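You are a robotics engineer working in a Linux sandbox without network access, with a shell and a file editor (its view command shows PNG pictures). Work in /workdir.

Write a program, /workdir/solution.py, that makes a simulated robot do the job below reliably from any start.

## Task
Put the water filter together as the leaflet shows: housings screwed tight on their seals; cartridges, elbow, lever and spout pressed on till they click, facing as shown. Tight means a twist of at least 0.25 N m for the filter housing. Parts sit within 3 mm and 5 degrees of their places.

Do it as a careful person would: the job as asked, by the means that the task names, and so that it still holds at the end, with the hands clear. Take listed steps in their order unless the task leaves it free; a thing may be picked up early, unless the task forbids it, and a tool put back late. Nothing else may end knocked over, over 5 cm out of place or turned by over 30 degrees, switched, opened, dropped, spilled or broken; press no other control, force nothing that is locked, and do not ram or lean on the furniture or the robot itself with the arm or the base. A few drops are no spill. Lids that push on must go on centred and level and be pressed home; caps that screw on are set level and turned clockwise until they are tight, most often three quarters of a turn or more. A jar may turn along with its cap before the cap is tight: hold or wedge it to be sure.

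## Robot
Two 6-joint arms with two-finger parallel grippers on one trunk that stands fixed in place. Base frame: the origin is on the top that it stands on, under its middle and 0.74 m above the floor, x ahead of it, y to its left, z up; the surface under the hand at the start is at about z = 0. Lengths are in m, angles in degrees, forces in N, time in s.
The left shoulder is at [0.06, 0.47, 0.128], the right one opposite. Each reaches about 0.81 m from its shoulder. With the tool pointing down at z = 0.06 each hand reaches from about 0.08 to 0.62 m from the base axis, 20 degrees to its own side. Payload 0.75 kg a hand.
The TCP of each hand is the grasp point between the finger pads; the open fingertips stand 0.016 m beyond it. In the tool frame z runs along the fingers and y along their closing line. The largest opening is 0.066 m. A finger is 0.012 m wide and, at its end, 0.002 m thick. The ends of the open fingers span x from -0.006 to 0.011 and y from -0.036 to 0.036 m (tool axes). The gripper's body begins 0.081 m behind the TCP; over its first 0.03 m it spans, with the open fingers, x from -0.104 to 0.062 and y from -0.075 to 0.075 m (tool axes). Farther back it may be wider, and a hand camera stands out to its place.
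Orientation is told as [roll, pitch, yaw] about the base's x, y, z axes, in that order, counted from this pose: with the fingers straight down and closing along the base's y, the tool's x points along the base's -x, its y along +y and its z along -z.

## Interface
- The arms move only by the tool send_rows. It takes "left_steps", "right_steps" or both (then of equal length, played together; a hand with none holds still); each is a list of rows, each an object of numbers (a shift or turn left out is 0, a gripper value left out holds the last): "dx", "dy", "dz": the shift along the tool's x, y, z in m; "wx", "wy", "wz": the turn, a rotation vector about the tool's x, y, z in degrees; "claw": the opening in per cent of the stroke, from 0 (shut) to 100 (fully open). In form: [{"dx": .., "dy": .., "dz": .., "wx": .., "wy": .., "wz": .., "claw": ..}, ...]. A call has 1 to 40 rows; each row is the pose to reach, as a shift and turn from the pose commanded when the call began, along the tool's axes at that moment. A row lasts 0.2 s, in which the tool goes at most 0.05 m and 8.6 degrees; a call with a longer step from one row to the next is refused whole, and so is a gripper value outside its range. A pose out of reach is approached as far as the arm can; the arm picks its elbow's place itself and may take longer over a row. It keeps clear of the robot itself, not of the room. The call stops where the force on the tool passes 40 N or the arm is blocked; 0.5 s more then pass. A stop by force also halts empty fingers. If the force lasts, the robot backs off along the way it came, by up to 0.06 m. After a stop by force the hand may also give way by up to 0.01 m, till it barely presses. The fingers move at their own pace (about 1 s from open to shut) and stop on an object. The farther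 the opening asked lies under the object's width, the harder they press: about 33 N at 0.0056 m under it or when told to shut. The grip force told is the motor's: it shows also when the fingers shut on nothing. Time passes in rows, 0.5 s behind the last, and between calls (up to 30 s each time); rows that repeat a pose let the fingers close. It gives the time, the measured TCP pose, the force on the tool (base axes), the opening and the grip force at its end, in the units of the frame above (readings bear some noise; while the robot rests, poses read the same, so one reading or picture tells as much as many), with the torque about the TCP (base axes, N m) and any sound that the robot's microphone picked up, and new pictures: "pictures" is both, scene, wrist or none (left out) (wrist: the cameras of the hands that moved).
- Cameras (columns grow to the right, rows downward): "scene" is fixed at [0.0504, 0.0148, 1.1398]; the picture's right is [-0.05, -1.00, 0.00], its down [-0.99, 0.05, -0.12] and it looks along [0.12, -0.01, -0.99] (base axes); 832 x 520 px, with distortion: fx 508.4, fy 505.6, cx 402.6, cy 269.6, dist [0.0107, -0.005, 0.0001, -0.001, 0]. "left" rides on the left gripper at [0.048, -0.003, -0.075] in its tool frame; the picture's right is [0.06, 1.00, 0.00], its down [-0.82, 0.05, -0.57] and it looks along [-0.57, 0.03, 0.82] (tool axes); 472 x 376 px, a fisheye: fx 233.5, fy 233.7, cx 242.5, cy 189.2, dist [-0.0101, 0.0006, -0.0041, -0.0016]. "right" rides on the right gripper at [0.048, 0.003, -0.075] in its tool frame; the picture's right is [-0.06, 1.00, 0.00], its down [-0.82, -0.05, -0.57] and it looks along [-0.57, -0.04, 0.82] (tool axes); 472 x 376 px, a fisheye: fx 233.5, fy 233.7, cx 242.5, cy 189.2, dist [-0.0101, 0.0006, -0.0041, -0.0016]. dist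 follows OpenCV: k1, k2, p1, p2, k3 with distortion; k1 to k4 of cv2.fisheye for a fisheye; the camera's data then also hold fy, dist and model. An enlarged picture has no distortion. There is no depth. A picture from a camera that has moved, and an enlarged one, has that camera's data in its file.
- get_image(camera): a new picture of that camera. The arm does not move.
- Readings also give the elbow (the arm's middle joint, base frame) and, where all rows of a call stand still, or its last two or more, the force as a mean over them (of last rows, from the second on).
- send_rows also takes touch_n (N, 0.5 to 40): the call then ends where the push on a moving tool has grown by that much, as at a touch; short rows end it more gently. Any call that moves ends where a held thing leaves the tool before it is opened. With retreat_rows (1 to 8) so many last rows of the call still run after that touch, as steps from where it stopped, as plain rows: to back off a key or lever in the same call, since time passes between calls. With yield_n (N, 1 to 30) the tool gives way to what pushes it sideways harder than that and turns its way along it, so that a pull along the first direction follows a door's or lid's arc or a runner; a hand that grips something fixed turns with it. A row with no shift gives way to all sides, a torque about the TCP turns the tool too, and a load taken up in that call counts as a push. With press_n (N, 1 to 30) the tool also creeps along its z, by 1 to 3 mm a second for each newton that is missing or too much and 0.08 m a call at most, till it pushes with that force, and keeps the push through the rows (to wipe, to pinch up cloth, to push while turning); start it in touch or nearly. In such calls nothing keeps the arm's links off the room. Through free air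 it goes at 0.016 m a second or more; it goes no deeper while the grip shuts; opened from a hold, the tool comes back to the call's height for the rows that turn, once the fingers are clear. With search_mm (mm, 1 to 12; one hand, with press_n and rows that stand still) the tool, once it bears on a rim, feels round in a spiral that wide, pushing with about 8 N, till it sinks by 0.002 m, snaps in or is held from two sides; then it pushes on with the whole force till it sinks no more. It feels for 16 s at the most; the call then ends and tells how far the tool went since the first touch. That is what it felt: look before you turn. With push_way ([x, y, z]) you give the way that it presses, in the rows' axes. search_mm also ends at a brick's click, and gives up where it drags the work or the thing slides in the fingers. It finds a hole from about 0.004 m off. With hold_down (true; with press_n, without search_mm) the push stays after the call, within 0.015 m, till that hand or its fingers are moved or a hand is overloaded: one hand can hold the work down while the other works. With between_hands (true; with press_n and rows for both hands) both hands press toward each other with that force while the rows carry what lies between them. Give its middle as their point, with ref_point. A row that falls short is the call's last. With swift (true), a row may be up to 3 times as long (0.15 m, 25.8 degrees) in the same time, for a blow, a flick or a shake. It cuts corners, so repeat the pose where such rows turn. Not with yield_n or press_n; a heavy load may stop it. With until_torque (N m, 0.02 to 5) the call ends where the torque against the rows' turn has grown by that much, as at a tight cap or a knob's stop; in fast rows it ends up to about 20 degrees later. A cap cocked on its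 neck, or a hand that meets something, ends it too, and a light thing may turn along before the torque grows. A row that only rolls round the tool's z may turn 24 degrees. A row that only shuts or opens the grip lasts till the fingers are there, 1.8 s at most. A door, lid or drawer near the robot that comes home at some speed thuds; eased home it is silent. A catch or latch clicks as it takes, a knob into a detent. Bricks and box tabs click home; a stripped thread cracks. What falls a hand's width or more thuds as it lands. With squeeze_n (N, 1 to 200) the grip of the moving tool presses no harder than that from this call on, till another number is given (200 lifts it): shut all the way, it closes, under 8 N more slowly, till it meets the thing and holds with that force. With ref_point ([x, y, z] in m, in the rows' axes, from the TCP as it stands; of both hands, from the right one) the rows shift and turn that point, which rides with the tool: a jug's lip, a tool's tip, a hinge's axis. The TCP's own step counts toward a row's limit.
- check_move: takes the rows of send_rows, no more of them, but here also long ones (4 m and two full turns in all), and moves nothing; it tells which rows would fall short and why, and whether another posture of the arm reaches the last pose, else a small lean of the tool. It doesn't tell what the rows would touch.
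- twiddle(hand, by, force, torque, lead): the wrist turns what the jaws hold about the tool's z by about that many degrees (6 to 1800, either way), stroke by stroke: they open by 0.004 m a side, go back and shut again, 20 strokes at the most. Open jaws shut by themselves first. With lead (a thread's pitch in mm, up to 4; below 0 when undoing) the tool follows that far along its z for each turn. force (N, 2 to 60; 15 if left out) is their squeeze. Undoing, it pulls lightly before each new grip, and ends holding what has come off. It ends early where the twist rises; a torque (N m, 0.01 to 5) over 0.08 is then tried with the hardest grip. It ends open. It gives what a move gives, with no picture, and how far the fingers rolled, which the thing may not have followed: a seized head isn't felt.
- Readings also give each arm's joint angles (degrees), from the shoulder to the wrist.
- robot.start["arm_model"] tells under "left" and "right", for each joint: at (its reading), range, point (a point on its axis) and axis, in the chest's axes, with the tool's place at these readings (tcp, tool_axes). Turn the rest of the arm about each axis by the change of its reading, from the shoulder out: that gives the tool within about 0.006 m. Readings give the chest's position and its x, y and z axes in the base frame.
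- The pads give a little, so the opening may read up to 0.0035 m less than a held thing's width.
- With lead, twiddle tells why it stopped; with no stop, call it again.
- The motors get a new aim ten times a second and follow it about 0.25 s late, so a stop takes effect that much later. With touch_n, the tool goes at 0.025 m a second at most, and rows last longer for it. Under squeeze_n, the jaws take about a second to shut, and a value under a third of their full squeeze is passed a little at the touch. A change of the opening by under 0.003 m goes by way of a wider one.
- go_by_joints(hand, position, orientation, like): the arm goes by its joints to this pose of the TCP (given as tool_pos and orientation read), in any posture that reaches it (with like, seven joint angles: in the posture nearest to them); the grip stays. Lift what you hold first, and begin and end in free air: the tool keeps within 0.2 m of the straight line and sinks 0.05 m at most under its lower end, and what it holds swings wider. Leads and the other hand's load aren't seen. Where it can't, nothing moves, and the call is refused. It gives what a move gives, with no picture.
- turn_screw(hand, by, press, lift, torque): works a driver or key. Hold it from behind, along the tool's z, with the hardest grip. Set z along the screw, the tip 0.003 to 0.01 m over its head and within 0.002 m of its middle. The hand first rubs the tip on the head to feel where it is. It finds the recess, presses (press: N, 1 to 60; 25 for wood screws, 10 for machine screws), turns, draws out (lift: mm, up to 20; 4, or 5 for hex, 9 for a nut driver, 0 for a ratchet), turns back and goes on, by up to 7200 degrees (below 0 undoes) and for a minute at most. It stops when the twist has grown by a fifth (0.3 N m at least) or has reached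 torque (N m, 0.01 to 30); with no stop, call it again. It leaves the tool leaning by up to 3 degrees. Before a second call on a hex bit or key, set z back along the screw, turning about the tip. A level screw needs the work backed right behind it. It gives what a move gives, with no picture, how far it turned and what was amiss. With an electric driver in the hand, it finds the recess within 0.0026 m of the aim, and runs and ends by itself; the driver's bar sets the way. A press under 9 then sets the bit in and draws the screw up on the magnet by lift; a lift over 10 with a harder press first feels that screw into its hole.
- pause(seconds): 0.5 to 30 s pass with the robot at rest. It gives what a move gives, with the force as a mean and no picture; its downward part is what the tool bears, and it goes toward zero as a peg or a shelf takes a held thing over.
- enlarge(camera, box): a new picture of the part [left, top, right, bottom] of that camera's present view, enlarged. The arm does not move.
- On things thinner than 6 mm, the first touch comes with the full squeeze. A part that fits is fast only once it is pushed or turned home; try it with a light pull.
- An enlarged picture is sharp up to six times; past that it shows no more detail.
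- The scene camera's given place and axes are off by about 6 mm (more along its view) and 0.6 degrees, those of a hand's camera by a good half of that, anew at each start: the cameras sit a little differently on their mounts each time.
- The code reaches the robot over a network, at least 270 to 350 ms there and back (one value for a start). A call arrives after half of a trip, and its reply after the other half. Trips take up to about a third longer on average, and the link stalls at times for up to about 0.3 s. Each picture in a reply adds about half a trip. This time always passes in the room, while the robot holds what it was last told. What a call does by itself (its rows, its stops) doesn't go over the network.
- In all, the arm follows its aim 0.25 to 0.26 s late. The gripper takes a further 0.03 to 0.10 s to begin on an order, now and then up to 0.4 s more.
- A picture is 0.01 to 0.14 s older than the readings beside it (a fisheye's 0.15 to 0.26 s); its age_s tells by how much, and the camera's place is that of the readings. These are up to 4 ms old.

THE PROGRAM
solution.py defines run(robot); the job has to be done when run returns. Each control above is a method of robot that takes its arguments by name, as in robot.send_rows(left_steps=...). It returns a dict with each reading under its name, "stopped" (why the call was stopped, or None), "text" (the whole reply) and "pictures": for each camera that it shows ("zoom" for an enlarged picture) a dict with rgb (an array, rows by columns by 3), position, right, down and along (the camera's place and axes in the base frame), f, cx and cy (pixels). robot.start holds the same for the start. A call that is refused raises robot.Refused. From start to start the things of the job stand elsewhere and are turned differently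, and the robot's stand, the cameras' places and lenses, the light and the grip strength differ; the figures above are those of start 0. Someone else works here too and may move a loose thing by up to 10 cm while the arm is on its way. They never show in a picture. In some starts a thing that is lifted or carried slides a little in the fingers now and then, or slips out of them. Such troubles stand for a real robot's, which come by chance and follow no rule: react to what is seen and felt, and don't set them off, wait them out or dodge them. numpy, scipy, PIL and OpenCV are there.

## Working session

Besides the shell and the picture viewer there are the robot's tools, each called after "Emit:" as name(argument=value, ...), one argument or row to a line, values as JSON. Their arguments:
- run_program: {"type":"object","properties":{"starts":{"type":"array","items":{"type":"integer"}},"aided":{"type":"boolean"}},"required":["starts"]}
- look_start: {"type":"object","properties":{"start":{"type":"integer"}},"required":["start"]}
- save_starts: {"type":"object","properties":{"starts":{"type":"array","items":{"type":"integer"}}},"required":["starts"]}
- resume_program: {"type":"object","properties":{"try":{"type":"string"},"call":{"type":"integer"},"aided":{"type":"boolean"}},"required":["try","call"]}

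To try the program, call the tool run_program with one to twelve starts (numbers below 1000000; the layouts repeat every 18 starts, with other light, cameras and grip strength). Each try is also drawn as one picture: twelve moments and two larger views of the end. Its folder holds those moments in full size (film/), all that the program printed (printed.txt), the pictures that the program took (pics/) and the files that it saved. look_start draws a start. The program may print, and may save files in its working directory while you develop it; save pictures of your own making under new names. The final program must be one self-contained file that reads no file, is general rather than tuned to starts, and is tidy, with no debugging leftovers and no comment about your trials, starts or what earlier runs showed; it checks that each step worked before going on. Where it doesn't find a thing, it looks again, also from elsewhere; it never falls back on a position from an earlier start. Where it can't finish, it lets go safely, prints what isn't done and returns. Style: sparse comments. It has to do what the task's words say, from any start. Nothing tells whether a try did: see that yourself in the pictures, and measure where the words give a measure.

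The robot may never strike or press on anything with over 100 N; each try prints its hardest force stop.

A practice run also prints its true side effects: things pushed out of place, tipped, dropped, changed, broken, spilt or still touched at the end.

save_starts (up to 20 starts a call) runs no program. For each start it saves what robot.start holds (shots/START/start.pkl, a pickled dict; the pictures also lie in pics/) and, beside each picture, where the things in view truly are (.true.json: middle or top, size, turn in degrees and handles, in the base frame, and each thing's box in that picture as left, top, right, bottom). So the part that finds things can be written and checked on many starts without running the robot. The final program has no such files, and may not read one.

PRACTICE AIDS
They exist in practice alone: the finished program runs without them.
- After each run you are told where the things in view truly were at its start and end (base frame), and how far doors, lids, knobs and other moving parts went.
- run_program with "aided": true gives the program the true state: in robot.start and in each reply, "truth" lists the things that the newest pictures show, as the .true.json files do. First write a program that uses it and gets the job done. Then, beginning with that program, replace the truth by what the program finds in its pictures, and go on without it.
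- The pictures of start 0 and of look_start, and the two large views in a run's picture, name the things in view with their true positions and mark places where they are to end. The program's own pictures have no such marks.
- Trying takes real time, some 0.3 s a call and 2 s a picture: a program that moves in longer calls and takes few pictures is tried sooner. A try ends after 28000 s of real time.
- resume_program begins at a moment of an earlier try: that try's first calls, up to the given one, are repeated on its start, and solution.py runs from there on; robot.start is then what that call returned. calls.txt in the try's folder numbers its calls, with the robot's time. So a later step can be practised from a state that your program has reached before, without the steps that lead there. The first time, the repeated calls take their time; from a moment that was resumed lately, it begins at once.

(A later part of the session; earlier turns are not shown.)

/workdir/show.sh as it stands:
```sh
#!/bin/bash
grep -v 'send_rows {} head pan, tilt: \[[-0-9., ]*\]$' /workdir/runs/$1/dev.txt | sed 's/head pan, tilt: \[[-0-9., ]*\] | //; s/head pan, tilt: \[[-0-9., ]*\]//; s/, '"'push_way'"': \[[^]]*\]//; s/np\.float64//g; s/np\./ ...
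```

```bash
cd /workdir && ./show.sh 023_start67 | sed -n '/DONE second housing/,$p' | grep -v 'review\|sweep' | cut -c1-260 | head -70
```

```text
[611 1259s] DONE second housing
[611 1259s] PLAN spout right True 0.92 row 62 lean 23 24 yaw 0
[615 1267s]   sight spout 0.71 386 [0.7,-4.0,2.3] [-2.4,-1.2,-2.5] est-true [6.0,-2.4,1.2] yaw -95.2/-93 tilt 4.0/2
[619 1272s]   sight spout 0.71 281 [0.8,0.1,1.8] [1.3,0.4,-4.3] est-true [6.8,-2.3,2.8] yaw -99.5/-93 tilt 2.9/2
[623 1280s]   width 8.4
[625 1286s] send_rows {} heard: thud | stopped in row 9 (right hand): the held thing left the tool; the commanded pose is now the measured one
[625 1286s] TROUBLE the spout slipped out of the fingers
[638 1310s]   rank spout ['0.80/0.68','0.80/0.06','0.80/0.04','0.80/-0.06','0.80/-0.07'] (False,'est-true [106.4,447.4,77.3] yaw -106.1/74 tilt 4.1/94')
[647 1329s]   rank spout ['1.00/0.06'] (True,'est-true [106.4,447.4,61.6] yaw -106.1/74 tilt 4.1/94')
[647 1329s]   rank spout ['0.35/0.28','0.34/0.17','0.36/0.12','0.41/0.10','0.33/0.10'] (True,'est-true [145.5,421.9,-11.8] yaw 116.2/74 tilt 123.8/94')
[647 1329s]   inspect spout False est-true [106.4,447.4,77.3] yaw -106.1/74 tilt 4.1/94
[647 1329s]   rank spout ['0.80/0.53','0.80/0.06','0.80/0.04','0.80/-0.06','0.80/-0.07'] (False,'est-true [106.4,447.4,77.3] yaw -106.1/74 tilt 4.1/94')
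[656 1351s]   rank spout ['1.00/0.09'] (True,'est-true [106.4,447.4,61.6] yaw -106.1/74 tilt 4.1/94')
[656 1351s]   rank spout ['0.34/0.26','0.33/0.20','0.31/0.13','0.35/0.12','0.31/0.10'] (True,'est-true [146.0,414.8,-9.7] yaw 55.8/74 tilt 115.6/94')
[656 1351s]   inspect spout False est-true [106.4,447.4,77.3] yaw -106.1/74 tilt 4.1/94
[656 1351s]   rank spout ['0.80/0.38','0.80/0.06','0.80/0.04','0.80/-0.06','0.80/-0.07'] (False,'est-true [106.4,447.4,77.3] yaw -106.1/74 tilt 4.1/94')
[656 1351s]   rank spout ['0.75/0.28','0.55/0.25','0.53/0.19','0.54/0.14','0.54/0.13'] (True,'est-true [-1.3,-1.4,7.0] yaw 47.4/74 tilt 99.2/94')
[656 1351s]   rank spout ['0.43/0.22','0.42/0.20','0.44/0.16','0.41/0.06','0.42/-0.16'] (False,'est-true [-144.9,607.4,54.5] yaw 44.9/74 tilt 6.3/94')
[656 1351s]   rank spout ['0.77/0.28','0.78/0.27','0.74/0.02','0.78/-0.01','0.74/-0.02'] (False,'est-true [-106.2,-496.7,-17.8] yaw -103.8/74 tilt 90.8/94')
[668 1408s]   rank spout ['0.80/0.20','0.80/0.16','0.80/0.03','0.80/0.03','0.80/0.00'] (False,'est-true [54.1,-112.4,60.5] yaw -3.6/74 tilt 2.0/94')
[668 1408s]   rank spout ['0.58/0.23','0.59/0.23','0.57/0.21','0.57/0.20','0.57/0.18'] (False,'est-true [408.3,-175.3,-17.6] yaw 28.1/74 tilt 92.8/94')
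[668 1408s]   rank spout ['0.52/0.26','0.54/0.23','0.59/0.13','0.52/0.11','0.52/0.08'] (False,'est-true [-256.9,133.4,57.2] yaw 163.4/74 tilt 2.7/94')
[668 1408s]   rank spout ['0.61/0.33','0.59/0.29','0.60/0.27','0.62/0.24','0.56/0.20'] (False,'est-true [396.7,-72.9,-16.4] yaw 43.9/74 tilt 92.1/94')
[687 1469s]   rank spout ['0.80/0.37','0.80/0.33','0.80/-0.01','0.80/-0.03','0.80/-0.05'] (False,'est-true [-30.9,449.0,60.6] yaw 96.2/74 tilt 2.4/94')
[687 1469s]   rank spout ['0.69/0.46','0.83/0.44','0.61/0.27','0.59/0.24','0.61/0.20'] (True,'est-true [-2.1,-4.9,6.8] yaw 41.3/74 tilt 106.3/94')
[687 1469s]   rank spout ['0.51/0.24','0.51/0.17','0.53/0.17','0.52/0.08','0.51/0.07'] (False,'est-true [205.8,264.1,55.8] yaw -101.5/74 tilt 4.7/94')
[687 1469s]   rank spout ['0.78/0.45','0.70/0.22','0.72/0.21','0.75/0.20','0.70/0.14'] (True,'est-true [-0.2,-0.6,6.0] yaw 47.1/74 tilt 102.6/94')
[713 1542s]   rank spout ['0.80/0.15','0.80/0.08','0.80/0.08','0.80/-0.02','0.80/-0.03'] (False,'est-true [-16.9,-175.3,60.5] yaw 86.6/74 tilt 2.0/94')
[713 1542s]   rank spout ['0.55/0.24','0.62/0.15','0.58/0.15','0.61/0.14','0.55/0.11'] (False,'est-true [409.4,-71.1,-16.9] yaw 57.2/74 tilt 94.0/94')
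[713 1542s]   rank spout ['0.50/0.38','0.52/0.35','0.51/0.31','0.54/0.31','0.50/0.17'] (False,'est-true [39.7,206.7,92.7] yaw 176.7/74 tilt 3.9/94')
[713 1542s]   rank spout ['0.77/0.23','0.81/0.11','0.79/0.06','0.80/-0.04','0.78/-0.04'] (False,'est-true [128.2,-505.4,-15.8] yaw 85.3/74 tilt 90.1/94')
[742 1628s]   rank spout ['0.80/0.17','0.80/-0.00','0.80/-0.05','0.80/-0.06','0.80/-0.06'] (False,'est-true [113.9,-182.5,60.5] yaw -93.6/74 tilt 2.0/94')
[742 1628s]   rank spout ['0.81/0.64','0.70/0.53','0.66/0.26','0.64/0.20','0.65/0.11'] (True,'est-true [-0.6,-3.8,3.3] yaw 31.8/74 tilt 108.4/94')
[752 1658s]   rank spout ['1.00/0.42'] (True,'est-true [-2.6,2.3,6.0] yaw 79.3/74 tilt 85.4/94')
[752 1658s]   rank spout ['0.74/0.38','0.80/0.29','0.74/0.24','0.66/0.24','0.93/0.23'] (True,'est-true [12.5,0.2,6.9] yaw -34.9/74 tilt 100.2/94')
[752 1658s]   inspect spout False est-true [-0.6,-3.8,3.3] yaw 31.8/74 tilt 108.4/94
[752 1658s]   rank spout ['0.80/0.17','0.80/-0.00','0.80/-0.05','0.80/-0.06','0.80/-0.06'] (False,'est-true [113.9,-182.5,60.5] yaw -93.6/74 tilt 2.0/94')
[752 1658s]   rank spout ['0.81/0.49','0.70/0.38','0.66/0.26','0.64/0.20','0.65/0.11'] (True,'est-true [-0.6,-3.8,3.3] yaw 31.8/74 tilt 108.4/94')
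[761 1687s]   rank spout ['1.00/0.37'] (True,'est-true [-2.8,-3.5,6.5] yaw 53.0/74 tilt 102.6/94')
[761 1687s]   rank spout ['0.72/0.51','0.77/0.37','0.73/0.35','0.94/0.34','0.80/0.28'] (True,'est-true [8.6,11.7,-21.1] yaw 89.1/74 tilt 92.0/94')
[761 1687s]   inspect spout False est-true [-0.6,-3.8,3.3] yaw 31.8/74 tilt 108.4/94
[761 1687s]   rank spout ['0.80/0.17','0.80/-0.00','0.80/-0.05','0.80/-0.06','0.80/-0.06'] (False,'est-true [113.9,-182.5,60.5] yaw -93.6/74 tilt 2.0/94')
[761 1687s]   rank spout ['0.81/0.34','0.66/0.26','0.70/0.23','0.64/0.20','0.65/0.11'] (True,'est-true [-0.6,-3.8,3.3] yaw 31.8/74 tilt 108.4/94')
[761 1687s]   rank spout ['0.44/0.41','0.46/0.27','0.45/0.22','0.43/0.09','0.44/0.04'] (False,'est-true [-79.3,-28.0,57.3] yaw -12.6/74 tilt 1.9/94')
[761 1687s]   rank spout ['0.77/0.14','0.76/0.12','0.76/0.08','0.76/0.04','0.75/0.01'] (False,'est-true [191.1,-507.1,-17.9] yaw -63.2/74 tilt 91.2/94')
[762 1722s] TROUBLE no spout can be brought to its place
[773 1740s]   rank spout ['0.80/0.06','0.80/0.01','0.80/-0.05','0.80/-0.10','0.80/-0.11'] (False,'est-true [113.4,-183.0,60.5] yaw -93.4/74 tilt 2.0/94')
[773 1740s]   rank spout ['0.56/0.40','0.54/0.24','0.58/0.14','0.83/0.11','0.60/-0.02'] (False,'est-true [-0.4,8.0,-14.9] yaw 44.5/74 tilt 92.3/94')
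[773 1740s]   rank spout ['0.47/0.32','0.47/0.27','0.48/0.14','0.49/0.08','0.48/-0.02'] (False,'est-true [-35.9,242.6,89.2] yaw 172.0/74 tilt 2.9/94')
[773 1740s]   rank spout ['0.69/0.32','0.69/0.31','0.68/0.13','0.67/0.13','0.77/0.12'] (False,'est-true [348.9,-503.0,-18.0] yaw -80.8/74 tilt 90.1/94')
[785 1791s]   rank spout ['0.80/0.20','0.80/0.20','0.80/0.09','0.80/0.08','0.80/0.05'] (False,'est-true [115.0,-182.4,60.5] yaw -93.5/74 tilt 2.0/94')
[785 1791s]   rank spout ['0.59/0.17','0.59/0.08','0.59/0.03','0.57/0.02','0.57/-0.00'] (False,'est-true [404.0,-198.0,-15.9] yaw 25.0/74 tilt 93.8/94')
[785 1791s]   rank spout ['0.50/0.18','0.52/0.14','0.52/0.10','0.49/0.08','0.54/0.05'] (False,'est-true [-270.8,141.1,55.4] yaw 162.9/74 tilt 4.4/94')
[785 1791s]   rank spout ['0.76/0.36','0.78/0.22','0.79/0.09','0.78/0.08','0.76/0.06'] (False,'est-true [-110.0,-505.8,-15.5] yaw 50.3/74 tilt 91.3/94')
[803 1850s]   rank spout ['0.80/0.08','0.80/0.00','0.80/0.00','0.80/-0.05','0.80/-0.12'] (False,'est-true [113.8,-181.8,60.5] yaw -93.6/74 tilt 2.0/94')
[803 1850s]   rank spout ['0.59/0.35','0.66/0.24','0.60/0.19','0.83/0.18','0.68/0.16'] (False,'est-true [-3.4,4.5,-12.0] yaw 78.6/74 tilt 90.1/94')
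[803 1850s]   rank spout ['0.49/0.53','0.48/0.35','0.48/0.24','0.50/0.14','0.50/0.11'] (False,'est-true [266.8,69.3,56.1] yaw -56.7/74 tilt 3.4/94')
[813 1883s]   rank spout ['1.00/0.23'] (True,'est-true [258.6,65.7,61.9] yaw -48.4/74 tilt 15.3/94')
[813 1883s]   rank spout ['0.65/0.33','0.64/0.33','0.63/0.27','0.60/0.27','0.66/0.22'] (True,'est-true [252.8,99.1,58.0] yaw -28.8/74 tilt 13.7/94')
[813 1883s]   inspect spout False est-true [266.8,69.3,56.1] yaw -56.7/74 tilt 3.4/94
[813 1883s]   rank spout ['0.80/0.08','0.80/0.00','0.80/0.00','0.80/-0.05','0.80/-0.12'] (False,'est-true [113.8,-181.8,60.5] yaw -93.6/74 tilt 2.0/94')
[813 1883s]   rank spout ['0.59/0.35','0.66/0.24','0.60/0.19','0.83/0.18','0.68/0.16'] (False,'est-true [-3.4,4.5,-12.0] yaw 78.6/74 tilt 90.1/94')
[813 1883s]   rank spout ['0.49/0.38','0.48/0.35','0.48/0.24','0.50/0.14','0.50/0.11'] (False,'est-true [266.8,69.3,56.1] yaw -56.7/74 tilt 3.4/94')
[813 1883s]   rank spout ['0.71/0.09','0.70/0.03','0.71/-0.04','0.71/-0.05','0.72/-0.09'] (False,'est-true [279.8,781.8,-17.7] yaw 97.2/74 tilt 92.1/94')
[842 1972s]   rank spout ['0.80/0.14','0.80/0.01','0.80/0.01','0.80/-0.02','0.80/-0.03'] (False,'est-true [114.9,-180.8,60.5] yaw -93.3/74 tilt 2.0/94')
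[842 1972s]   rank spout ['0.62/0.17','0.59/0.12','0.60/0.12','0.60/0.11','0.60/0.09'] (False,'est-true [407.4,-450.8,-15.8] yaw 167.7/74 tilt 91.6/94')
[842 1972s]   rank spout ['0.50/0.24','0.57/0.16','0.51/0.14','0.50/0.12','0.52/0.12'] (False,'est-true [254.3,227.4,56.5] yaw 30.0/74 tilt 2.0/94')
[842 1972s]   rank spout ['0.80/0.36','0.80/0.30','0.80/0.11','0.79/0.05','0.82/0.05'] (False,'est-true [-111.5,-509.1,-15.7] yaw 54.9/74 tilt 90.7/94')
[869 2059s]   rank spout ['0.80/0.24','0.80/0.00','0.80/-0.00','0.80/-0.08','0.80/-0.19'] (False,'est-true [53.3,-112.1,60.5] yaw -3.7/74 tilt 2.0/94')
[869 2059s]   rank spout ['0.69/0.29','0.86/0.25','0.74/0.24','0.69/0.18','0.78/0.07'] (True,'est-true [9.4,5.4,-11.1] yaw 83.8/74 tilt 77.8/94')
```

```bash
cd /workdir && cat src/grasp.py src/plan.py src/parts.py
```

```text
# ---- Grasps

class Grasps:
    """Tool poses in a part's frame. Those in one row differ only by a turn that the part's shape hides.

    A set is: the pinched point, how far ahead of the TCP it lies, the width there (all in mm),
    the hand's azimuths and leans about that point, a cost, and the turn of their axes if they are not the part's."""

    def __init__(self, kind, *sets):
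        self.kind, rows = kind, []
        for point, depth, width, azimuths, leans, cost, *turn in sets:
            for lean in leans:
                R = (turn or [np.eye(3)])[0] @ rz(np.array(azimuths)) @ ry(-lean) @ DOWN
                G = pose(R, np.array(point) / 1000) @ pose(p=(-0.0025, 0, -depth / 1000))
                rows += [(g, np.array(point) / 1000, width / 1000, cost) for g in ([G] if kind in ROUND else G[:, None])]
        self.G, self.point, self.width, self.cost = (np.array(column) for column in zip(*rows))
        self.opening = np.minimum(self.width + 0.022, STROKE)


def both_ways(*leans):
    return sorted({*leans, *(-lean for lean in leans)})


ROUND = ('seal', 'sediment', 'carbon', 'housing')
AROUND, LEANS = range(0, 360, 15), (-90, -75, -60, -45, -30, -15, 0, 12, 24, 36, 48, 60, 75, 90)
EITHER_SIDE = (*both_ways(0, 20, 40, 140, 160), 180)
CARTRIDGE = ((0, 0, 82), 4, 38, AROUND, LEANS, 0), ((0, 0, 58), 0, 38, AROUND, both_ways(45, 60, 75, 90), 0.2)
GRASPS = {grasps.kind: grasps for grasps in (
    Grasps('seal', ((0, 0, 1.75), 11.5, 59, AROUND, (-32, -20, 0, 12, 24, 36), 0), ((0, 0, 1.75), 14.6, 59, AROUND, [0], 1),
           ((0, 0, 1.75), 15.6, 59, AROUND, [12], 1.5)),
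    Grasps('elbow', ((-9, 0, 32), 12, 34, (90, 270), both_ways(0, 20, 30, 38, 45, 52, 60, 70, 80, 90, 105, 120), 0.1),
           ((-1, 0, 31), 9, 16, (0, 180), both_ways(0, 15, 30, 45), 0),
           ((-16, 0, 32), 12.5, 15, (0, 180), EITHER_SIDE, 2, rx(90)), ((0, 0, 21), 14, 42, (0, 180), EITHER_SIDE, 2.5, rx(90)),
           ((0, 0, 17), 13, 16, range(0, 360, 30), both_ways(75, 105), 3)),
    Grasps('lever', ((0, 0, 14), 8, 22, [a for a in AROUND if abs(a % 180 - 90) < 35], LEANS[3:-3], 0),
           ((0, -14.5, 15), 11.5, 51, (-10, 10, 170, 190), both_ways(0, 30, 45, 60, 90, 120, 135, 150), 1.5)),
    Grasps('sediment', *CARTRIDGE),
    Grasps('carbon', *CARTRIDGE),
    Grasps('housing', ((0, 0, 139), 10.5, 39.4, AROUND, LEANS[2:-2], 1.5), ((0, 0, 102), 4, 56, AROUND, LEANS, 0)),
    Grasps('spout', ((0, 0, 112), 6, 10, AROUND, (0, 12, 24, 36), 0), ((0, 0, 112), 6, 10, AROUND, (-30, -15), 2),
           ((0, 0, 75), 6, 10, AROUND, (45, 60, 75, 90), 0.5), ((0, 0, 75), 6, 10, AROUND, (-45, -60, -75, -90), 1.5),
           ((0, 0, 75), 12, 10, (0, 180), both_ways(45, 60, 75, 90), 2)),
)}
STAND_OFF = 0.075


def grasp_costs(side, T, grasps, rise, scene):
    """For a part at T: each grasp's cost, and its postures (at the part, risen, half risen, backed off, half so)."""
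    at = T @ grasps.G
    q = postures(side, np.stack([at, raised(at, rise), raised(at, rise / 2), backed(at, STAND_OFF), backed(at, STAND_OFF / 2)], -3))
    swing = np.abs(q - q[..., :1, :]).max((-1, -2))
    cost = strain(q).max(-1) + 2 * ramp(np.abs(q[..., 4]).min(-1), 0.5, 0) ** 2 + ramp(swing, 0.5, 1.2) ** 2
    cost += 0.5 * (angle_between(at[..., :3, 2], -Z) / 60) ** 2 + 0.15 * (at[..., 2, 0] < -0.1)
    cost = np.where((swing < 1.2) & (at[..., 2, 2] < 0.05) & (np.abs(at[..., 2, 1]) < 0.33), cost, np.inf)
    cost, q = cost.min(0), np.where((cost[1] < cost[0])[..., None, None], q[1], q[0])
    for opening in set(grasps.opening):
        balls, part = hand_balls(opening), [(MODELS[grasps.kind], T)]
        tips = balls[:, 3] < 0.004
        for stops, spheres, things, wanted, least in (
                ([0], balls[~tips], scene, 0.015, 0), ([0], balls[tips], scene, 0.002, -0.002),
                ([1, 2, 3, 4], balls, scene, 0.015, 0), ([0, 4], balls, part, 0.002, 0)):
            left = np.isfinite(cost) & (grasps.opening == opening)[:, None]
            if left.any():
                free = clearance(side, q[left][:, stops], spheres, things, wanted).min(1)
                cost[left] += np.where(free > least, 1.5 * (1 - free / wanted) ** 2 + 4 * (free < 0), np.inf)
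    return cost, q


# ---- Planning

class Stop:
    """A pose where a part may be taken or left, with the cost and the postures of each grasp there."""

    def __init__(self, world, thing, T, rise=0.04, penalty=0.0, wary=True):
        self.T, self.penalty, self.cost, self.q, grasps = T, penalty, {}, {}, GRASPS[thing.kind]
        for side in SHOULDER:
            self.cost[side], self.q[side] = grasp_costs(side, T, grasps, rise, world.fixed(thing))
            self.cost[side] += (grasps.cost / 2 + wary * world.spoilt[side, thing.kind])[:, None]

    def keep_to(self, arm):
        """Leaves only the grasp that an arm has now."""
        for side in SHOULDER:
            self.cost[side][:], self.q[side][:] = np.inf, arm.q
        self.cost[arm.side][arm.row] = 0


class Move:
    """The best way for one hand to take a part from one stop to another."""

    def __init__(self, thing, start, end):
        self.thing, self.end, self.cost = thing, end, np.inf
        for side in SHOULDER:
            q0, q1 = start.q[side][:, :, None], end.q[side][:, None]
            cost = start.cost[side][:, :, None] + end.cost[side][:, None]
            cost = np.where(np.isfinite(cost), cost + 0.1 * np.linalg.norm((q0 - q1)[..., 0, :], axis=-1), np.inf)
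            k, i, j = np.unravel_index(np.argmin(cost), cost.shape)
            if cost[k, i, j] + end.penalty < self.cost:
                self.cost, self.side, self.row = cost[k, i, j] + end.penalty, side, k
                self.pick, self.place = start.q[side][k, i], end.q[side][k, j]


def free_spots(world, thing, count):
    """Poses in which a part can rest on the open table."""
    scene, found = [(ROBOT_STAND, pose()), *world.scenery(thing)], []
    for _ in range(40 * count):
        rests = RESTS[thing.kind]
        T = pose(rz(world.rng.uniform(0, 360)), world.rng.uniform([0.1, -0.38, 0], [0.52, 0.38, 0])) @ rests[world.rng.integers(len(rests))]
        balls = skin_balls(thing.model, T)[:, :3]
        if distances(balls, scene, np.full(len(balls), 0.03)).min() > 0.022:
            found.append(T)
        if len(found) == count:
            break
    return found


def first_move(world, thing, goals):
    """The first move on the cheapest way to one of the goals, by way of the table if need be."""
    stops = [Stop(world, thing, thing.T), *goals]
    for arm in world.arms.values():
        if arm.held is thing:
            stops[0].keep_to(arm)
    best = min((Move(thing, stops[0], goal) for goal in goals), key=lambda move: move.cost)
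    total = best.cost
    for bearable in (4, 8, np.inf, np.inf):
        if total < bearable:
            break
        stops += [Stop(world, thing, T, 0.04, 2 + 2 * (T[2, 2] < thing.T[2, 2] - 0.5), False) for T in free_spots(world, thing, 30)]
        each = np.array([np.concatenate([stop.cost[side].min(1) for side in SHOULDER]) for stop in stops])
        cost = (each[:, None] + each).min(2) + [stop.penalty + 0.3 for stop in stops]
        totals, before = dijkstra(np.where(np.isfinite(cost), cost, 0), indices=0, return_predecessors=True)
        n = 1 + np.argmin(totals[1:1 + len(goals)])
        total = totals[n]
        if np.isfinite(total):
            while before[n]:
                n = before[n]
            best = Move(thing, stops[0], stops[n])
    return best if np.isfinite(total) else None


class Stroke:
    """The best grasp to turn a seated part with, and how far it goes toward an angle (degrees, about z)."""

    def __init__(self, world, thing, angle):
        self.thing, self.cost = thing, np.inf
        turns = np.linspace(0, angle, int(abs(angle) / 15.01) + 2)
        stops = [Stop(world, thing, thing.T @ pose(rz(a)), 0.004) for a in turns[:1 if thing.kind in ROUND else None]]
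        for side in SHOULDER:
            if thing.kind in ROUND:
                cost, q = (np.array([np.roll(x[side], round(-a / 15), 1) for a in turns]) for x in (stops[0].cost, stops[0].q))
            else:
                cost, q = np.array([stop.cost[side] for stop in stops]), np.array([stop.q[side] for stop in stops])
            cost[1:][~(np.abs(np.diff(q[..., 0, :], axis=0)).max(-1) < 0.6)] = np.inf
            cost = np.maximum.accumulate(cost)[1:] + 1.5 * (len(turns) - 1) / np.arange(1, len(turns))[:, None, None]
            cost += 9 * (GRASPS[thing.kind].width > 0.05)[:, None]
            n, k, i = np.unravel_index(np.argmin(cost), cost.shape)
            if cost[n, k, i] < self.cost:
                self.cost, self.side, self.row, self.angle, self.pick = cost[n, k, i], side, k, turns[n + 1], q[0, k, i]
        if np.isinf(self.cost):
            raise Trouble('no hand can turn the %s' % thing.kind)


def base_model():
    necks = [solid for x in (-50, 50) for solid in (turned([(24.7, 32), (24.7, 46), (23, 48)], 'white top', (x, 30, 0)),
                                                    turned([(4.7, 48), (4.7, 58), (3.7, 60)], 'blue', (x, 30, 0)))]
    top = [(sx * (104 + r * np.cos(a)), sy * (69 + r * np.sin(a)), z) for sx in (-1, 1) for sy in (-1, 1)
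           for a in np.radians([0, 30, 60, 90]) for r, z in ((0.1, 32), (2, 31.65), (3.9, 30.6), (5.2, 29))]
    return Model(Solid(top, 'white top'), block([-110, -75, 10.5], [110, 75, 31.9], 'white', 6), *necks,
                 turned([(9.6, 32), (9.6, 48)], 'blue', (-72, -47, 0)),
                 turned([(11, 32), (11, 48)], None, (0, -47, 0)),
                 turned([(10, 32), (10, 38)], None, (72, -47, 0)),
                 turned([(3.3, 38), (3.3, 48), (2.1, 50)], 'brass', (72, -47, 0)))


def cartridge_model(colour):
    return Model(turned([(19, 0), (19, 13.5)], colour), turned([(18.6, 13.5), (18.6, 94)], colour),
                 turned([(19, 94), (19, 98.7), (17.7, 100)], colour))


def spout_model():
    ring = rz(np.arange(0, 360, 30)) @ [5.05, 0, 0]
    bend = [(ring + [0, 30, 0]) @ rx(a).T + [0, -30, 130] for a in range(0, 181, 18)]
    return Model(turned([(5, 0), (6, 1.5), (6, 14)], 'chrome'), turned([(10.5, 14), (10.5, 42), (6.5, 50)], 'chrome'),
                 *swept([ring + [0, 0, 50], *bend, bend[-1] - [0, 0, 17]], 'chrome'))


def tray_model():
    rim = [np.array([[r, 0, z] for r in (12, 16) for z in (0, 10)]) @ rz(a + b).T + rz(a) @ [119, 119, 0]
           for a in range(0, 360, 90) for b in (0, 45, 90)]
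    return Model(block([-128, -128, 0], [128, 128, 4], 'grey'), *swept(rim + rim[:1], 'grey'))


@lru_cache(8)
def hand_model(width):
    solids = [block([-27, -77, -112], [27, 77, -81]), block([-28, -25, -230], [28, 25, -112]),
              block([-104, -25, -160], [-25, 25, -108])]
    for s in (-1, 1):
        tip = [(x, y, 16) for x in (-2, 8.4) for y in (0, 0.5)]
        middle = [(x, y, -30) for x in (-15.7, 18.2) for y in (3.2, 18.8)]
        root = [(x, y, z) for x, z in ((-24, -50), (-24, -81), (33, -45), (33, -81)) for y in (3.2, 28)]
        solids += [Solid((np.array(corners) + [0, 500 * width, 0]) * [1, s, 1], colour)
                   for corners, colour in ((tip + middle, 'black'), (middle + root, None))]
    return Model(*solids)


MODELS = {
    'base': base_model(),
    'seal': Model(*swept([np.array([[r, 0, z] for r in (25.55, 29.6) for z in (0, 3.5)]) @ rz(a).T
                          for a in range(0, 361, 15)], 'red')),
    'elbow': Model(turned([(3.1, 0), (4, 1.3), (4, 14)], 'ivory'), turned([(8, 14), (8, 38), (5, 42)], 'ivory'),
                   turned([(7.5, 0), (7.5, 22)], 'ivory', (0, 0, 32), ry(-90)),
                   turned([(6, 22), (6, 26)], 'blue', (0, 0, 32), ry(-90))),
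    'lever': Model(turned([(11, 0), (11, 21), (9.5, 23)], 'glossy'), block([-3.7, -40, 8.6], [3.7, -5, 22], 'glossy', 1.2)),
    'sediment': cartridge_model('ivory'),
    'carbon': cartridge_model('black'),
    'housing': Model(turned([(29, 0), (29, 16)], 'glossy'), turned([(28, 16), (28, 122)]),
                     turned([(28.9, 122), (28.9, 125.5), (25.5, 129)], 'blue'),
                     turned([(19.7, 129), (19.7, 142), (17.7, 144)], 'blue')),
    'spout': spout_model(),
    'tray': tray_model(),
    'rails': Model(*[block([x - 5, -112, 4], [x + 5, -38, 13], 'grey') for x in (-71, -39, 39, 71)],
                   turned([(10, 4), (10, 20)], 'grey', (0, 96, 0))),
    'leaflet': Model(Solid([(x, y, z + d) for x in (-210, 210) for y, z in ((-97.5, 0), (54, 262)) for d in (0, 2)], 'white'),
                     Solid([(x, y, z) for x in (-205, 205) for y, z in ((-90, 0), (56, 255), (97, 0))])),
}


def resting(kind, *turns):
    return [pose(R, -(MODELS[kind].corners @ R.T)[:, 2].min() * Z) for R in turns]


# The ways in which a part may be laid on the table, and all the ways in which a thing may be found.
RESTS = {kind: [pose()] for kind in MODELS} | {
    'elbow': resting('elbow', rx(90), rx(-90)),
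    'lever': resting('lever', np.eye(3), rx(10) @ ry(90), rx(10) @ ry(-90)),
    'spout': resting('spout', ry(92) @ rz(-2), ry(-92) @ rz(2))}
POSES = RESTS | {kind: RESTS[kind] + resting(kind, R) for kind, R in (
    ('lever', rx(180)), ('sediment', rx(90)), ('carbon', rx(90)), ('housing', rx(90)), ('spout', rx(2)))}
BASE_MARKS = np.array([(x, y, 0.033) for x in (-0.105, 0, 0.105) for y in (-0.07, 0, 0.07) if x or y])
FOREARM = Model(block([-28, -28, -40], [28, 28, 330]))
UPPER_ARM = Model(Solid([(x + a, y, z) for a, z in ((0, -40), (40, 330)) for x in (-35, 45) for y in (-50, 50)]))
ROBOT_STAND = Model(turned([(55, 0), (55, 25)]), turned([(25, 0), (25, 1100)]),
                    *[solid for y in (-470, 470) for solid in (turned([(125, 0), (125, 22)], None, (60, y, 0)),
                                                               turned([(70, 0), (70, 160)], None, (60, y, 0)))])
```

```bash
cd /workdir && ls runs/023_start65 | grep '^o07\|^o06[5-9]' ; ls runs/023_start67 | grep '^o06[1-9]\|^o07'; cat mont.py; cat src/fit.py src/solid.py
```

```text
o0651_sight.jpg
o0655_sight.jpg
o0675_inspect.jpg
o0680_sight.jpg
o0685_sight.jpg
o0699_measure0.jpg
o0699_measure1.jpg
o0704_measure0.jpg
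o0704_measure1.jpg
o0713_measure0.jpg
o0713_measure1.jpg
o0721_measure0.jpg
o0721_measure1.jpg
o0730_measure0.jpg
o0730_measure1.jpg
o0738_check0.jpg
o0738_check1.jpg
o0743_sight.jpg
o0748_sight.jpg
o0757_check0.jpg
o0612_check0.jpg
o0616_sight.jpg
o0620_sight.jpg
o0648_inspect.jpg
o0657_inspect.jpg
o0753_inspect.jpg
o0762_inspect.jpg
import sys,cv2,numpy as np
n=int(sys.argv[1]); s=int(sys.argv[2]); ims=[cv2.imread(f) for f in sys.argv[3:]]
ims=[cv2.resize(i,None,fx=s/max(i.shape[:2]),fy=s/max(i.shape[:2]),interpolation=cv2.INTER_AREA) if max(i.shape[:2])!=s else i for i in ims]
H=max(i.shape[0] for i in ims); W=max(i.shape[1] for i in ims)
ims=[np.pad(i,((0,H-i.shape[0]),(0,W-i.shape[1]),(0,0))) for i in ims]
while len(ims)%n: ims.append(0*ims[0])
cv2.imwrite('/workdir/tmp/a.png',np.vstack([np.hstack(ims[k:k+n]) for k in range(0,len(ims),n)]))


# ---- Fitting models to pictures

def tones(rgb):
    """Log brightness and two log colour ratios of balanced colours."""
    l = np.log(rgb + 10.0)
    return (l[..., 0] + l[..., 1] + l[..., 2]) / 3, l[..., 0] - l[..., 1], l[..., 2] - l[..., 1]


def looks(colour, rgb):
    """How well balanced colours fit a material, 0 to 1."""
    y, a, b = tones(rgb)
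    if colour == 'blue':
        return ramp(b - a, 0.25, 0.65)
    if colour == 'glossy':
        return ramp(b, 0.02, 0.16)
    if colour == 'red':
        return ramp(a + 0.5 * b, 0.35, 0.7) * ramp(a, 0.3, 0.6)
    if colour == 'wood':
        return ramp(a - b, 0.28, 0.42) * ramp(a + 0.5 * b, 0.4, 0.25) * ramp(b, -0.08, -0.18)
    if colour == 'brass':
        return ramp(b, -0.3, -0.6)
    plain = ramp(np.abs(a - b), 0.42, 0.24)
    if colour in ('white', 'ivory'):
        return plain * ramp(y, 4.1, 4.7)
    if colour == 'black':
        return np.maximum(plain, ramp(y, 3.85, 3.6) * ramp(np.abs(a - b), 0.6, 0.45)) * ramp(y, 4.45, 4.1)
    if colour == 'grey':
        return plain * ramp(y, 3.7, 4.2)
    return np.ones_like(y)


def akin(a, b):
    return np.any([np.isin(a, kin) & np.isin(b, kin) for kin in (('white', 'ivory'), ('blue', 'glossy'))], 0) | (a == b)


def balance(rgb, before=None):
    """Gains that bring the table's wood to a standard colour."""
    pixels = rgb[::3, ::3].reshape(-1, 3).astype(float)
    y, a, b = tones(pixels)
    wood = pixels[(a - b > 0.5) & (a + 0.5 * b < 0.3) & (b < -0.2) & (b > -0.7) & (y > 3.9)]
    if len(wood) < 0.04 * len(pixels):
        return np.array([0.95, 1.03, 1.13]) if before is None else before
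    return np.array([128, 97, 70]) / np.median(wood, 0)


def silhouette(model, T, eye, f, others=()):
    """A model's visible outline: points, tangents, outward directions, and the colours on both sides."""
    e, found = apply(inv(T), eye), []
    for n, s in enumerate(model.solids):
        if s.colour:
            p, along, out = s.outline(e, max(0.0008, 3 * max(np.linalg.norm(s.middle - e), s.radius) / f))
            found.append((apply(T, p), along @ T[:3, :3].T, out @ T[:3, :3].T, np.full(len(p), n)))
    p, along, out, own = map(np.concatenate, zip(*found))
    far = np.linalg.norm(p - eye, axis=1)
    side = out * np.maximum(0.0003, 1.2 * far / f)[:, None]
    depth, colour, first = (x.reshape(2, -1) for x in cast([(model, T), *others], eye, unit(np.vstack([p - side, p + side]) - eye)))
    keep = (first[0] == own) & (depth[1] > far + np.where(colour[0] == colour[1], 0.005, -0.002))
    colour[colour == 'white top'] = 'white'
    return p[keep], along[keep], out[keep], *colour[:, keep]


def contour(view, model, T, others=()):
    """The outline in a view: points, their pixels and normals, and the colours on both sides."""
    p, along, out, inner, outer = silhouette(model, T, view.T[:3, 3], view.f, [*others, *view.blockers])
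    uv = view.project(p)
    normal = unit(view.project(p + along * 1e-4) - uv)[:, ::-1] * [-1, 1]
    normal *= np.sign(np.sum(normal * (view.project(p + out * 1e-4) - uv), 1))[:, None]
    keep = view.shows(uv)
    return p[keep], uv[keep], normal[keep], inner[keep], outer[keep]


def edges(view, uv, normal, inner, outer, reach):
    """The four likeliest places of each outline point along its normal, with their merits."""
    s = np.arange(-reach - 3, reach + 13)
    at = (uv[:, None] + normal[:, None] * s[:, None]).astype(np.float32)
    side = (normal[:, None, ::-1] * [0.8, -0.8]).astype(np.float32)
    line = sum(cv2.remap(view.image, at + d, None, cv2.INTER_LINEAR, borderMode=cv2.BORDER_REPLICATE) for d in (side, -side)) / 2
    within, beyond = (line[:, :-4] + line[:, 1:-3]) / 2, (line[:, 3:-1] + line[:, 4:]) / 2
    dy, da, db = (q - p for p, q in zip(tones(within), tones(beyond)))
    contrast = dy ** 2 + 2 * da ** 2 + 2 * db ** 2
    merit = contrast / (contrast + np.array([{'chrome': 0.07, 'ivory': 0.11}.get(c, 0.2) for c in inner])[:, None] ** 2)
    for c in set(inner):
        i = inner == c
        like, alone = looks(c, line[i]), ~akin(inner[i], outer[i])[:, None]
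        merit[i] *= 0.03 + np.maximum(like[:, :-4], like[:, 1:-3])
        if c == 'glossy':
            like = np.where(np.isin(outer[i], ('grey', 'white'))[:, None], looks('blue', line[i]), like)
        if c in ('blue', 'glossy', 'red', 'black'):
            merit[i] *= 1 - 0.9 * like[:, 4:] * alone
        elif c == 'white':
            merit[i] *= 1 - 0.8 * like[:, 4:] * ramp(dy[i], -0.2, 0)
        elif c == 'chrome':
            merit[i] *= 0.05 + 1 / (1 + sum(np.roll(contrast[i], -k, 1) for k in range(4, 10)) / 0.04)
    i = (outer == 'white') & (inner != 'white')
    merit[i] *= 0.1 + looks('white', line[i, 4:])
    slope = np.linalg.norm(line[:, 3:-1] - line[:, 1:-3], axis=2)
    a, b, c = slope[:, :-2], slope[:, 1:-1], slope[:, 2:]
    merit = merit[:, 1:-1] * ((b >= a) & (b > c) & (s[3:-3] <= reach)) * view.shows(at[:, 3:-3])
    place = s[3:-3] + 0.5 * (a - c) / np.minimum(a - 2 * b + c, -1e-6)
    best = np.argsort(-merit, 1)[:, :4]
    return np.take_along_axis(place * (merit > 0), best, 1), np.take_along_axis(merit, best, 1)


def settle(J, crease, place, merit, prior, pull, reach, swell):
    """Robust solution of the linearised edge fit, narrowing from reach to a pixel; the outline may swell a little."""
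    x, scale = np.zeros(7), np.linalg.norm(J[:, :3], axis=1)
    blur, J = np.hypot(0.45, np.where(crease, 0.0012, 0.00025) * scale), np.c_[J, scale * ~crease]
    prior, pull = block_diag(prior, swell ** -2), np.r_[pull, 0]
    for width in np.geomspace(reach / 2, max(0.6, reach / 8), 9):
        miss = place - (J @ x)[:, None]
        w = merit * np.exp(-0.5 * (miss / np.maximum(width, 1.3 * blur)[:, None]) ** 2)
        w *= (min(1.0, 40 / len(J)) / np.maximum(blur, width / 3) ** 2 / (w.sum(1) + 0.12))[:, None]
        H = (J * w.sum(1)[:, None]).T @ J
        x = np.linalg.solve(H + prior, J.T @ (w * place).sum(1) + pull)
    miss = (place - (J @ x)[:, None]) / (2.2 * blur[:, None])
    H = H[:6, :6] - np.outer(H[6, :6], H[6, :6]) / (H + prior)[6, 6]
    global SWELL; SWELL = x[6]  #dev
    return x[:6], H, np.minimum(1, 1.5 * merit * np.exp(-0.5 * miss ** 2)).max(1)


class Fit:
    """A model's pose refined on the edges in some views; doubt is the covariance of the expected pose."""

    def __init__(self, views, model, expected, doubt, others=(), start=None):
        T, prior, info, reach = expected if start is None else start, np.linalg.inv(doubt), 0, None
        for passes in range(6):
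            about, found = apply(T, model.middle), []
            for view in views:
                p, uv, normal, inner, outer = contour(view, model, T, others)
                if len(p) > 3:
                    G = np.einsum('ni,nij->nj', normal, view.slopes(p))
                    found.append((np.c_[G, np.cross(p - about, G)], view, uv, normal, inner, outer))
            if not found:
                self.score, self.count = 0.0, 0
                break
            J = np.vstack([row[0] for row in found])
            reach = (reach + 1) // 2 if reach else int(np.clip(2.5 * np.sqrt(np.sum(J @ doubt * J, 1).max()), 6, 40))
            rows = [(row[4] == row[5], *edges(*row[1:], max(reach, 4))) for row in found]
            x, info, support = settle(J, *map(np.concatenate, zip(*rows)), prior, prior @ gap(expected, T, about),
                                      max(reach, 4), 0.0004 if model.solids[0].colour == 'chrome' else 0.0001)
            weight = np.concatenate([np.where(akin(*row[4:]), 0.15, 1) for row in found])
            T, self.score, self.count = nudged(T, x, about), np.average(support, weights=weight), weight.sum()
            if reach <= 5 and passes:
                break
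        self.T, self.doubt = T, np.linalg.inv(prior + info)
        self.miss = gap(T, expected, apply(expected, model.middle))
        self.surprise = self.miss @ prior @ self.miss


# ---- Models

class Solid:
    """A convex piece of a model, from corners in mm. One without a colour has no outline to fit."""

    def __init__(self, corners, colour=None):
        p = np.asarray(corners, float) / 1000
        hull = ConvexHull(p)
        eq, self.colour = hull.equations, colour
        face, k = np.divmod(np.arange(3 * len(eq)), 3)
        other = hull.neighbors.ravel()
        keep = (face < other) & (np.sum(eq[face, :3] * eq[other, :3], 1) < 1 - 1e-7)
        face, other, k = face[keep], other[keep], k[keep]
        self.a, self.b = p[hull.simplices[face, (k + 1) % 3]], p[hull.simplices[face, (k + 2) % 3]]
        self.sides = eq[face], eq[other]
        self.planes = eq[np.unique(np.round(eq, 6) + 0.0, axis=0, return_index=True)[1]]
        self.corners = p[hull.vertices]
        self.middle, self.half = (p.min(0) + p.max(0)) / 2, np.ptp(p, axis=0) / 2
        self.radius = np.linalg.norm(p - self.middle, axis=1).max()

    def hit(self, eye, rays):
        depth = np.full(len(rays), np.inf)
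        to = self.middle - eye
        near = np.flatnonzero(to @ to - (rays @ to) ** 2 < self.radius ** 2)
        if len(near):
            slope = rays[near] @ self.planes[:, :3].T
            t = -(self.planes[:, :3] @ eye + self.planes[:, 3]) / (slope + 1e-15)
            enter, leave = np.where(slope < 0, t, 0).max(1), np.where(slope < 0, np.inf, t).min(1)
            depth[near] = np.where((enter < leave) & (enter > 0), enter, np.inf)
        return depth

    def outline(self, eye, step):
        """Points, tangents and outward directions of the silhouette."""
        front, back = (side[:, :3] @ eye + side[:, 3] > 0 for side in self.sides)
        a, b = self.a[front != back], self.b[front != back]
        length = np.linalg.norm(b - a, axis=1)
        ends = np.cumsum(length)
        s = np.arange(0.5 * step, length.sum() - 1e-9, step)
        i = np.searchsorted(ends, s)
        along = (b - a)[i] / length[i, None]
        p = b[i] - along * (ends[i] - s)[:, None]
        out = unit(np.cross(along, p - eye))
        return p, along, out * np.sign(np.sum(out * (p - self.middle), 1))[:, None]


class Model:
    def __init__(self, *solids):
        self.solids = solids
        self.corners = p = np.vstack([s.corners for s in solids])
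        self.middle, self.half = (p.min(0) + p.max(0)) / 2, np.ptp(p, axis=0) / 2
        self.radius = np.linalg.norm(p - self.middle, axis=1).max()


def turned(profile, colour=None, at=(0, 0, 0), R=np.eye(3)):
    """A solid of revolution from (radius, height) pairs."""
    a = np.arange(28) * 2 * np.pi / 28
    p = np.vstack([np.c_[1.004 * r * np.cos(a), 1.004 * r * np.sin(a), h + 0 * a] for r, h in profile])
    return Solid(p @ R.T + at, colour)


def block(lo, hi, colour=None, fillet=0.0):
    signs = np.array([(i, j, k) for i in (-1, 1) for j in (-1, 1) for k in (-1, 1)])
    core = np.where(signs < 0, lo, hi) - signs * fillet
    fan = unit(np.array([v for v in np.ndindex(3, 3, 3) if max(v) == 2], float))
    return Solid(np.vstack([c + fillet * fan * s for c, s in zip(core, signs)]), colour)


def swept(sections, colour):
    return [Solid(np.vstack(pair), colour) for pair in zip(sections[:-1], sections[1:])]


def cast(scene, eye, rays):
    """Depth and colour of the first solid that each ray meets, and its number; scene: [(model, pose)]."""
    depth, first, colours = np.full(len(rays), np.inf), np.full(len(rays), -1), []
    for model, T in scene:
        e, r = (eye - T[:3, 3]) @ T[:3, :3], rays @ T[:3, :3]
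        to = model.middle - e
        if np.any(to @ to - np.maximum(r @ to, 0) ** 2 < model.radius ** 2):
            for solid in model.solids:
                d = solid.hit(e, r)
                first[d < depth] = len(colours)
                depth = np.minimum(d, depth)
                colours.append(solid.colour or '')
    return depth, np.array(colours + [''])[first], first


def distances(points, scene, cap):
    """Distance from points to the nearest solid, where it is under cap."""
    best = np.array(cap, float)
    for model, T in scene:
        p = (points - T[:3, 3]) @ T[:3, :3]
        near = np.flatnonzero((np.abs(p - model.middle) - model.half).max(1) < best)
        for solid in model.solids if len(near) else ():
            box = np.linalg.norm(np.maximum(np.abs(p[near] - solid.middle) - solid.half, 0), axis=1)
            i, box = near[box < best[near]], box[box < best[near]]
            d = (p[i] @ solid.planes[:, :3].T + solid.planes[:, 3]).max(1)
            best[i] = np.minimum(best[i], np.where(box > 0, np.maximum(d, box), d))
    return best
```

```bash
cd /workdir && R=runs/023_start65; python mont.py 3 560 $R/o0738_check0.jpg $R/o0738_check1.jpg $R/o0743_sight.jpg $R/o0748_sight.jpg $R/o0757_check0.jpg $R/o0730_measure1.jpg
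```

```text
(no output)
```

View /workdir/tmp/a.png

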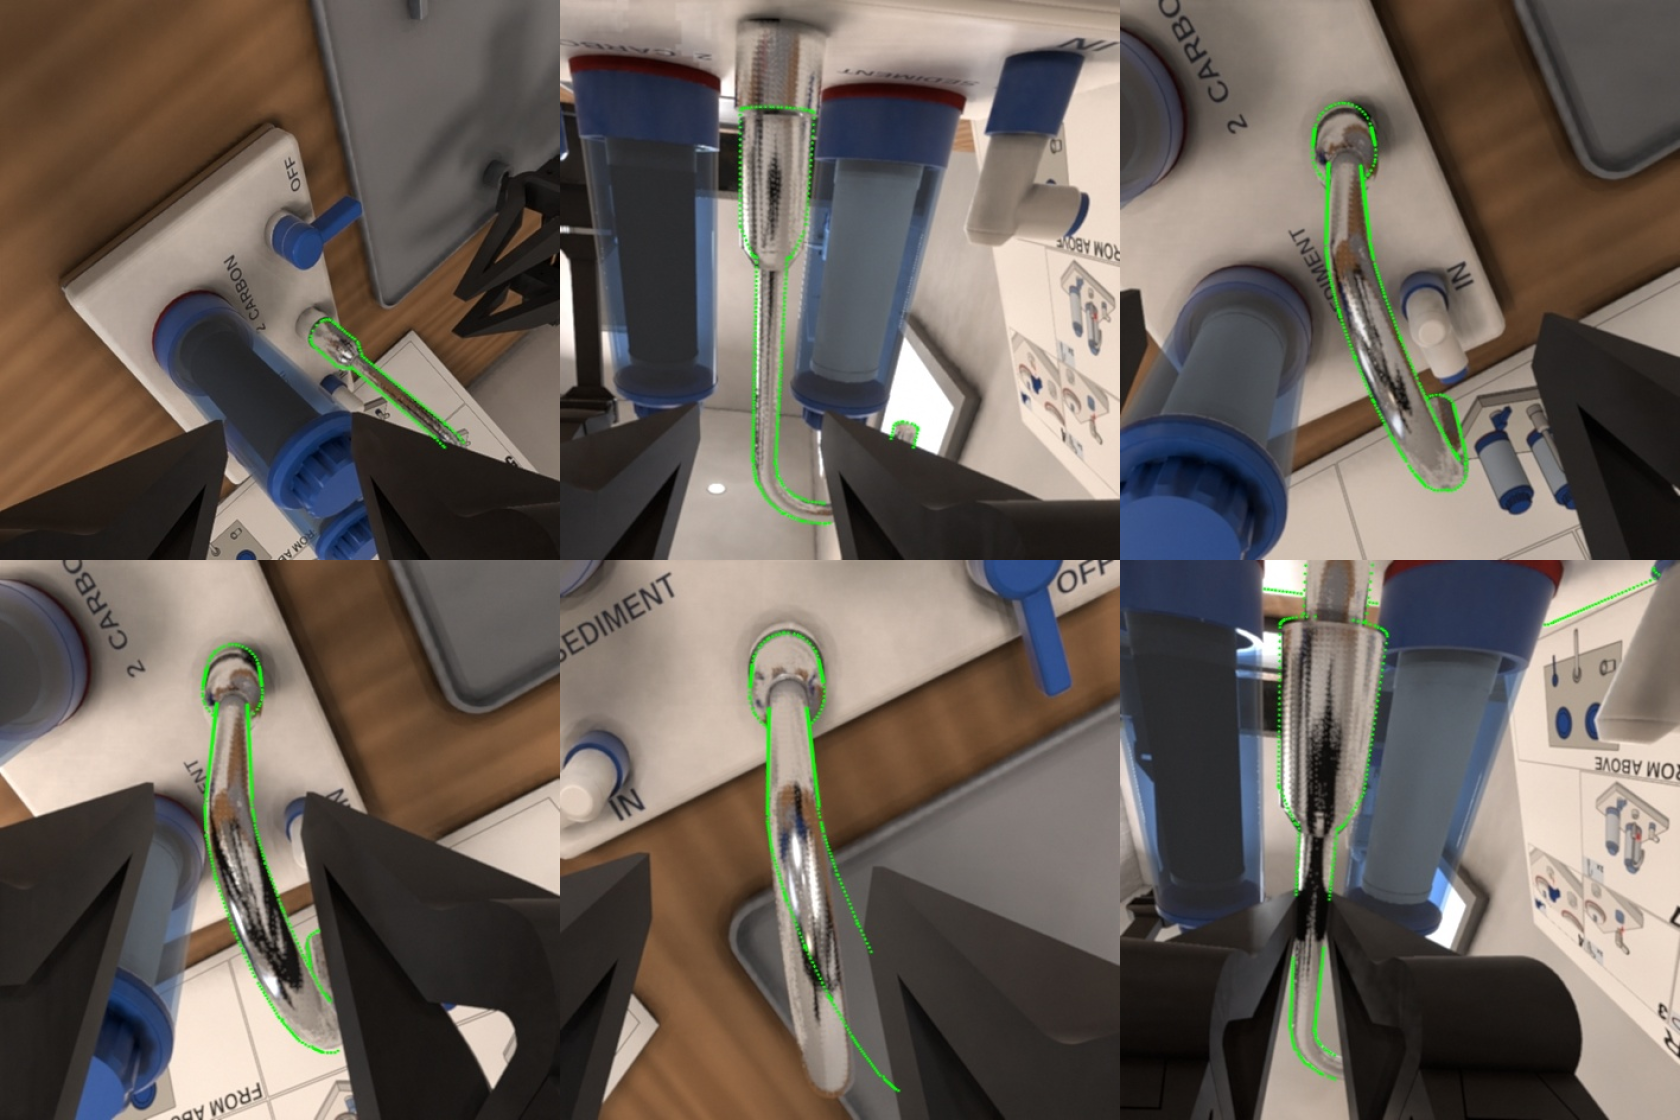

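```bash
cd /workdir && R=runs/023_start67; ls $R/p06[12]* $R/p074[3-9]* $R/p075[0-9]* $R/p076[0-2]*; python mont.py 3 560 $R/o0616_sight.jpg $R/o0620_sight.jpg $R/p074[3-9]_zoom.png $R/p075[0-9]_zoom.png $R/p076[0-2]_zoom.png
```

```text
runs/023_start67/p0610_right.png
runs/023_start67/p0611_zoom.png
runs/023_start67/p0614_right.png
runs/023_start67/p0615_zoom.png
runs/023_start67/p0618_right.png
runs/023_start67/p0619_zoom.png
runs/023_start67/p0745_right.png
runs/023_start67/p0746_zoom.png
runs/023_start67/p0748_right.png
runs/023_start67/p0749_zoom.png
runs/023_start67/p0751_right.png
runs/023_start67/p0752_zoom.png
runs/023_start67/p0754_right.png
runs/023_start67/p0755_zoom.png
runs/023_start67/p0757_right.png
runs/023_start67/p0758_zoom.png
runs/023_start67/p0760_right.png
runs/023_start67/p0761_zoom.png
```

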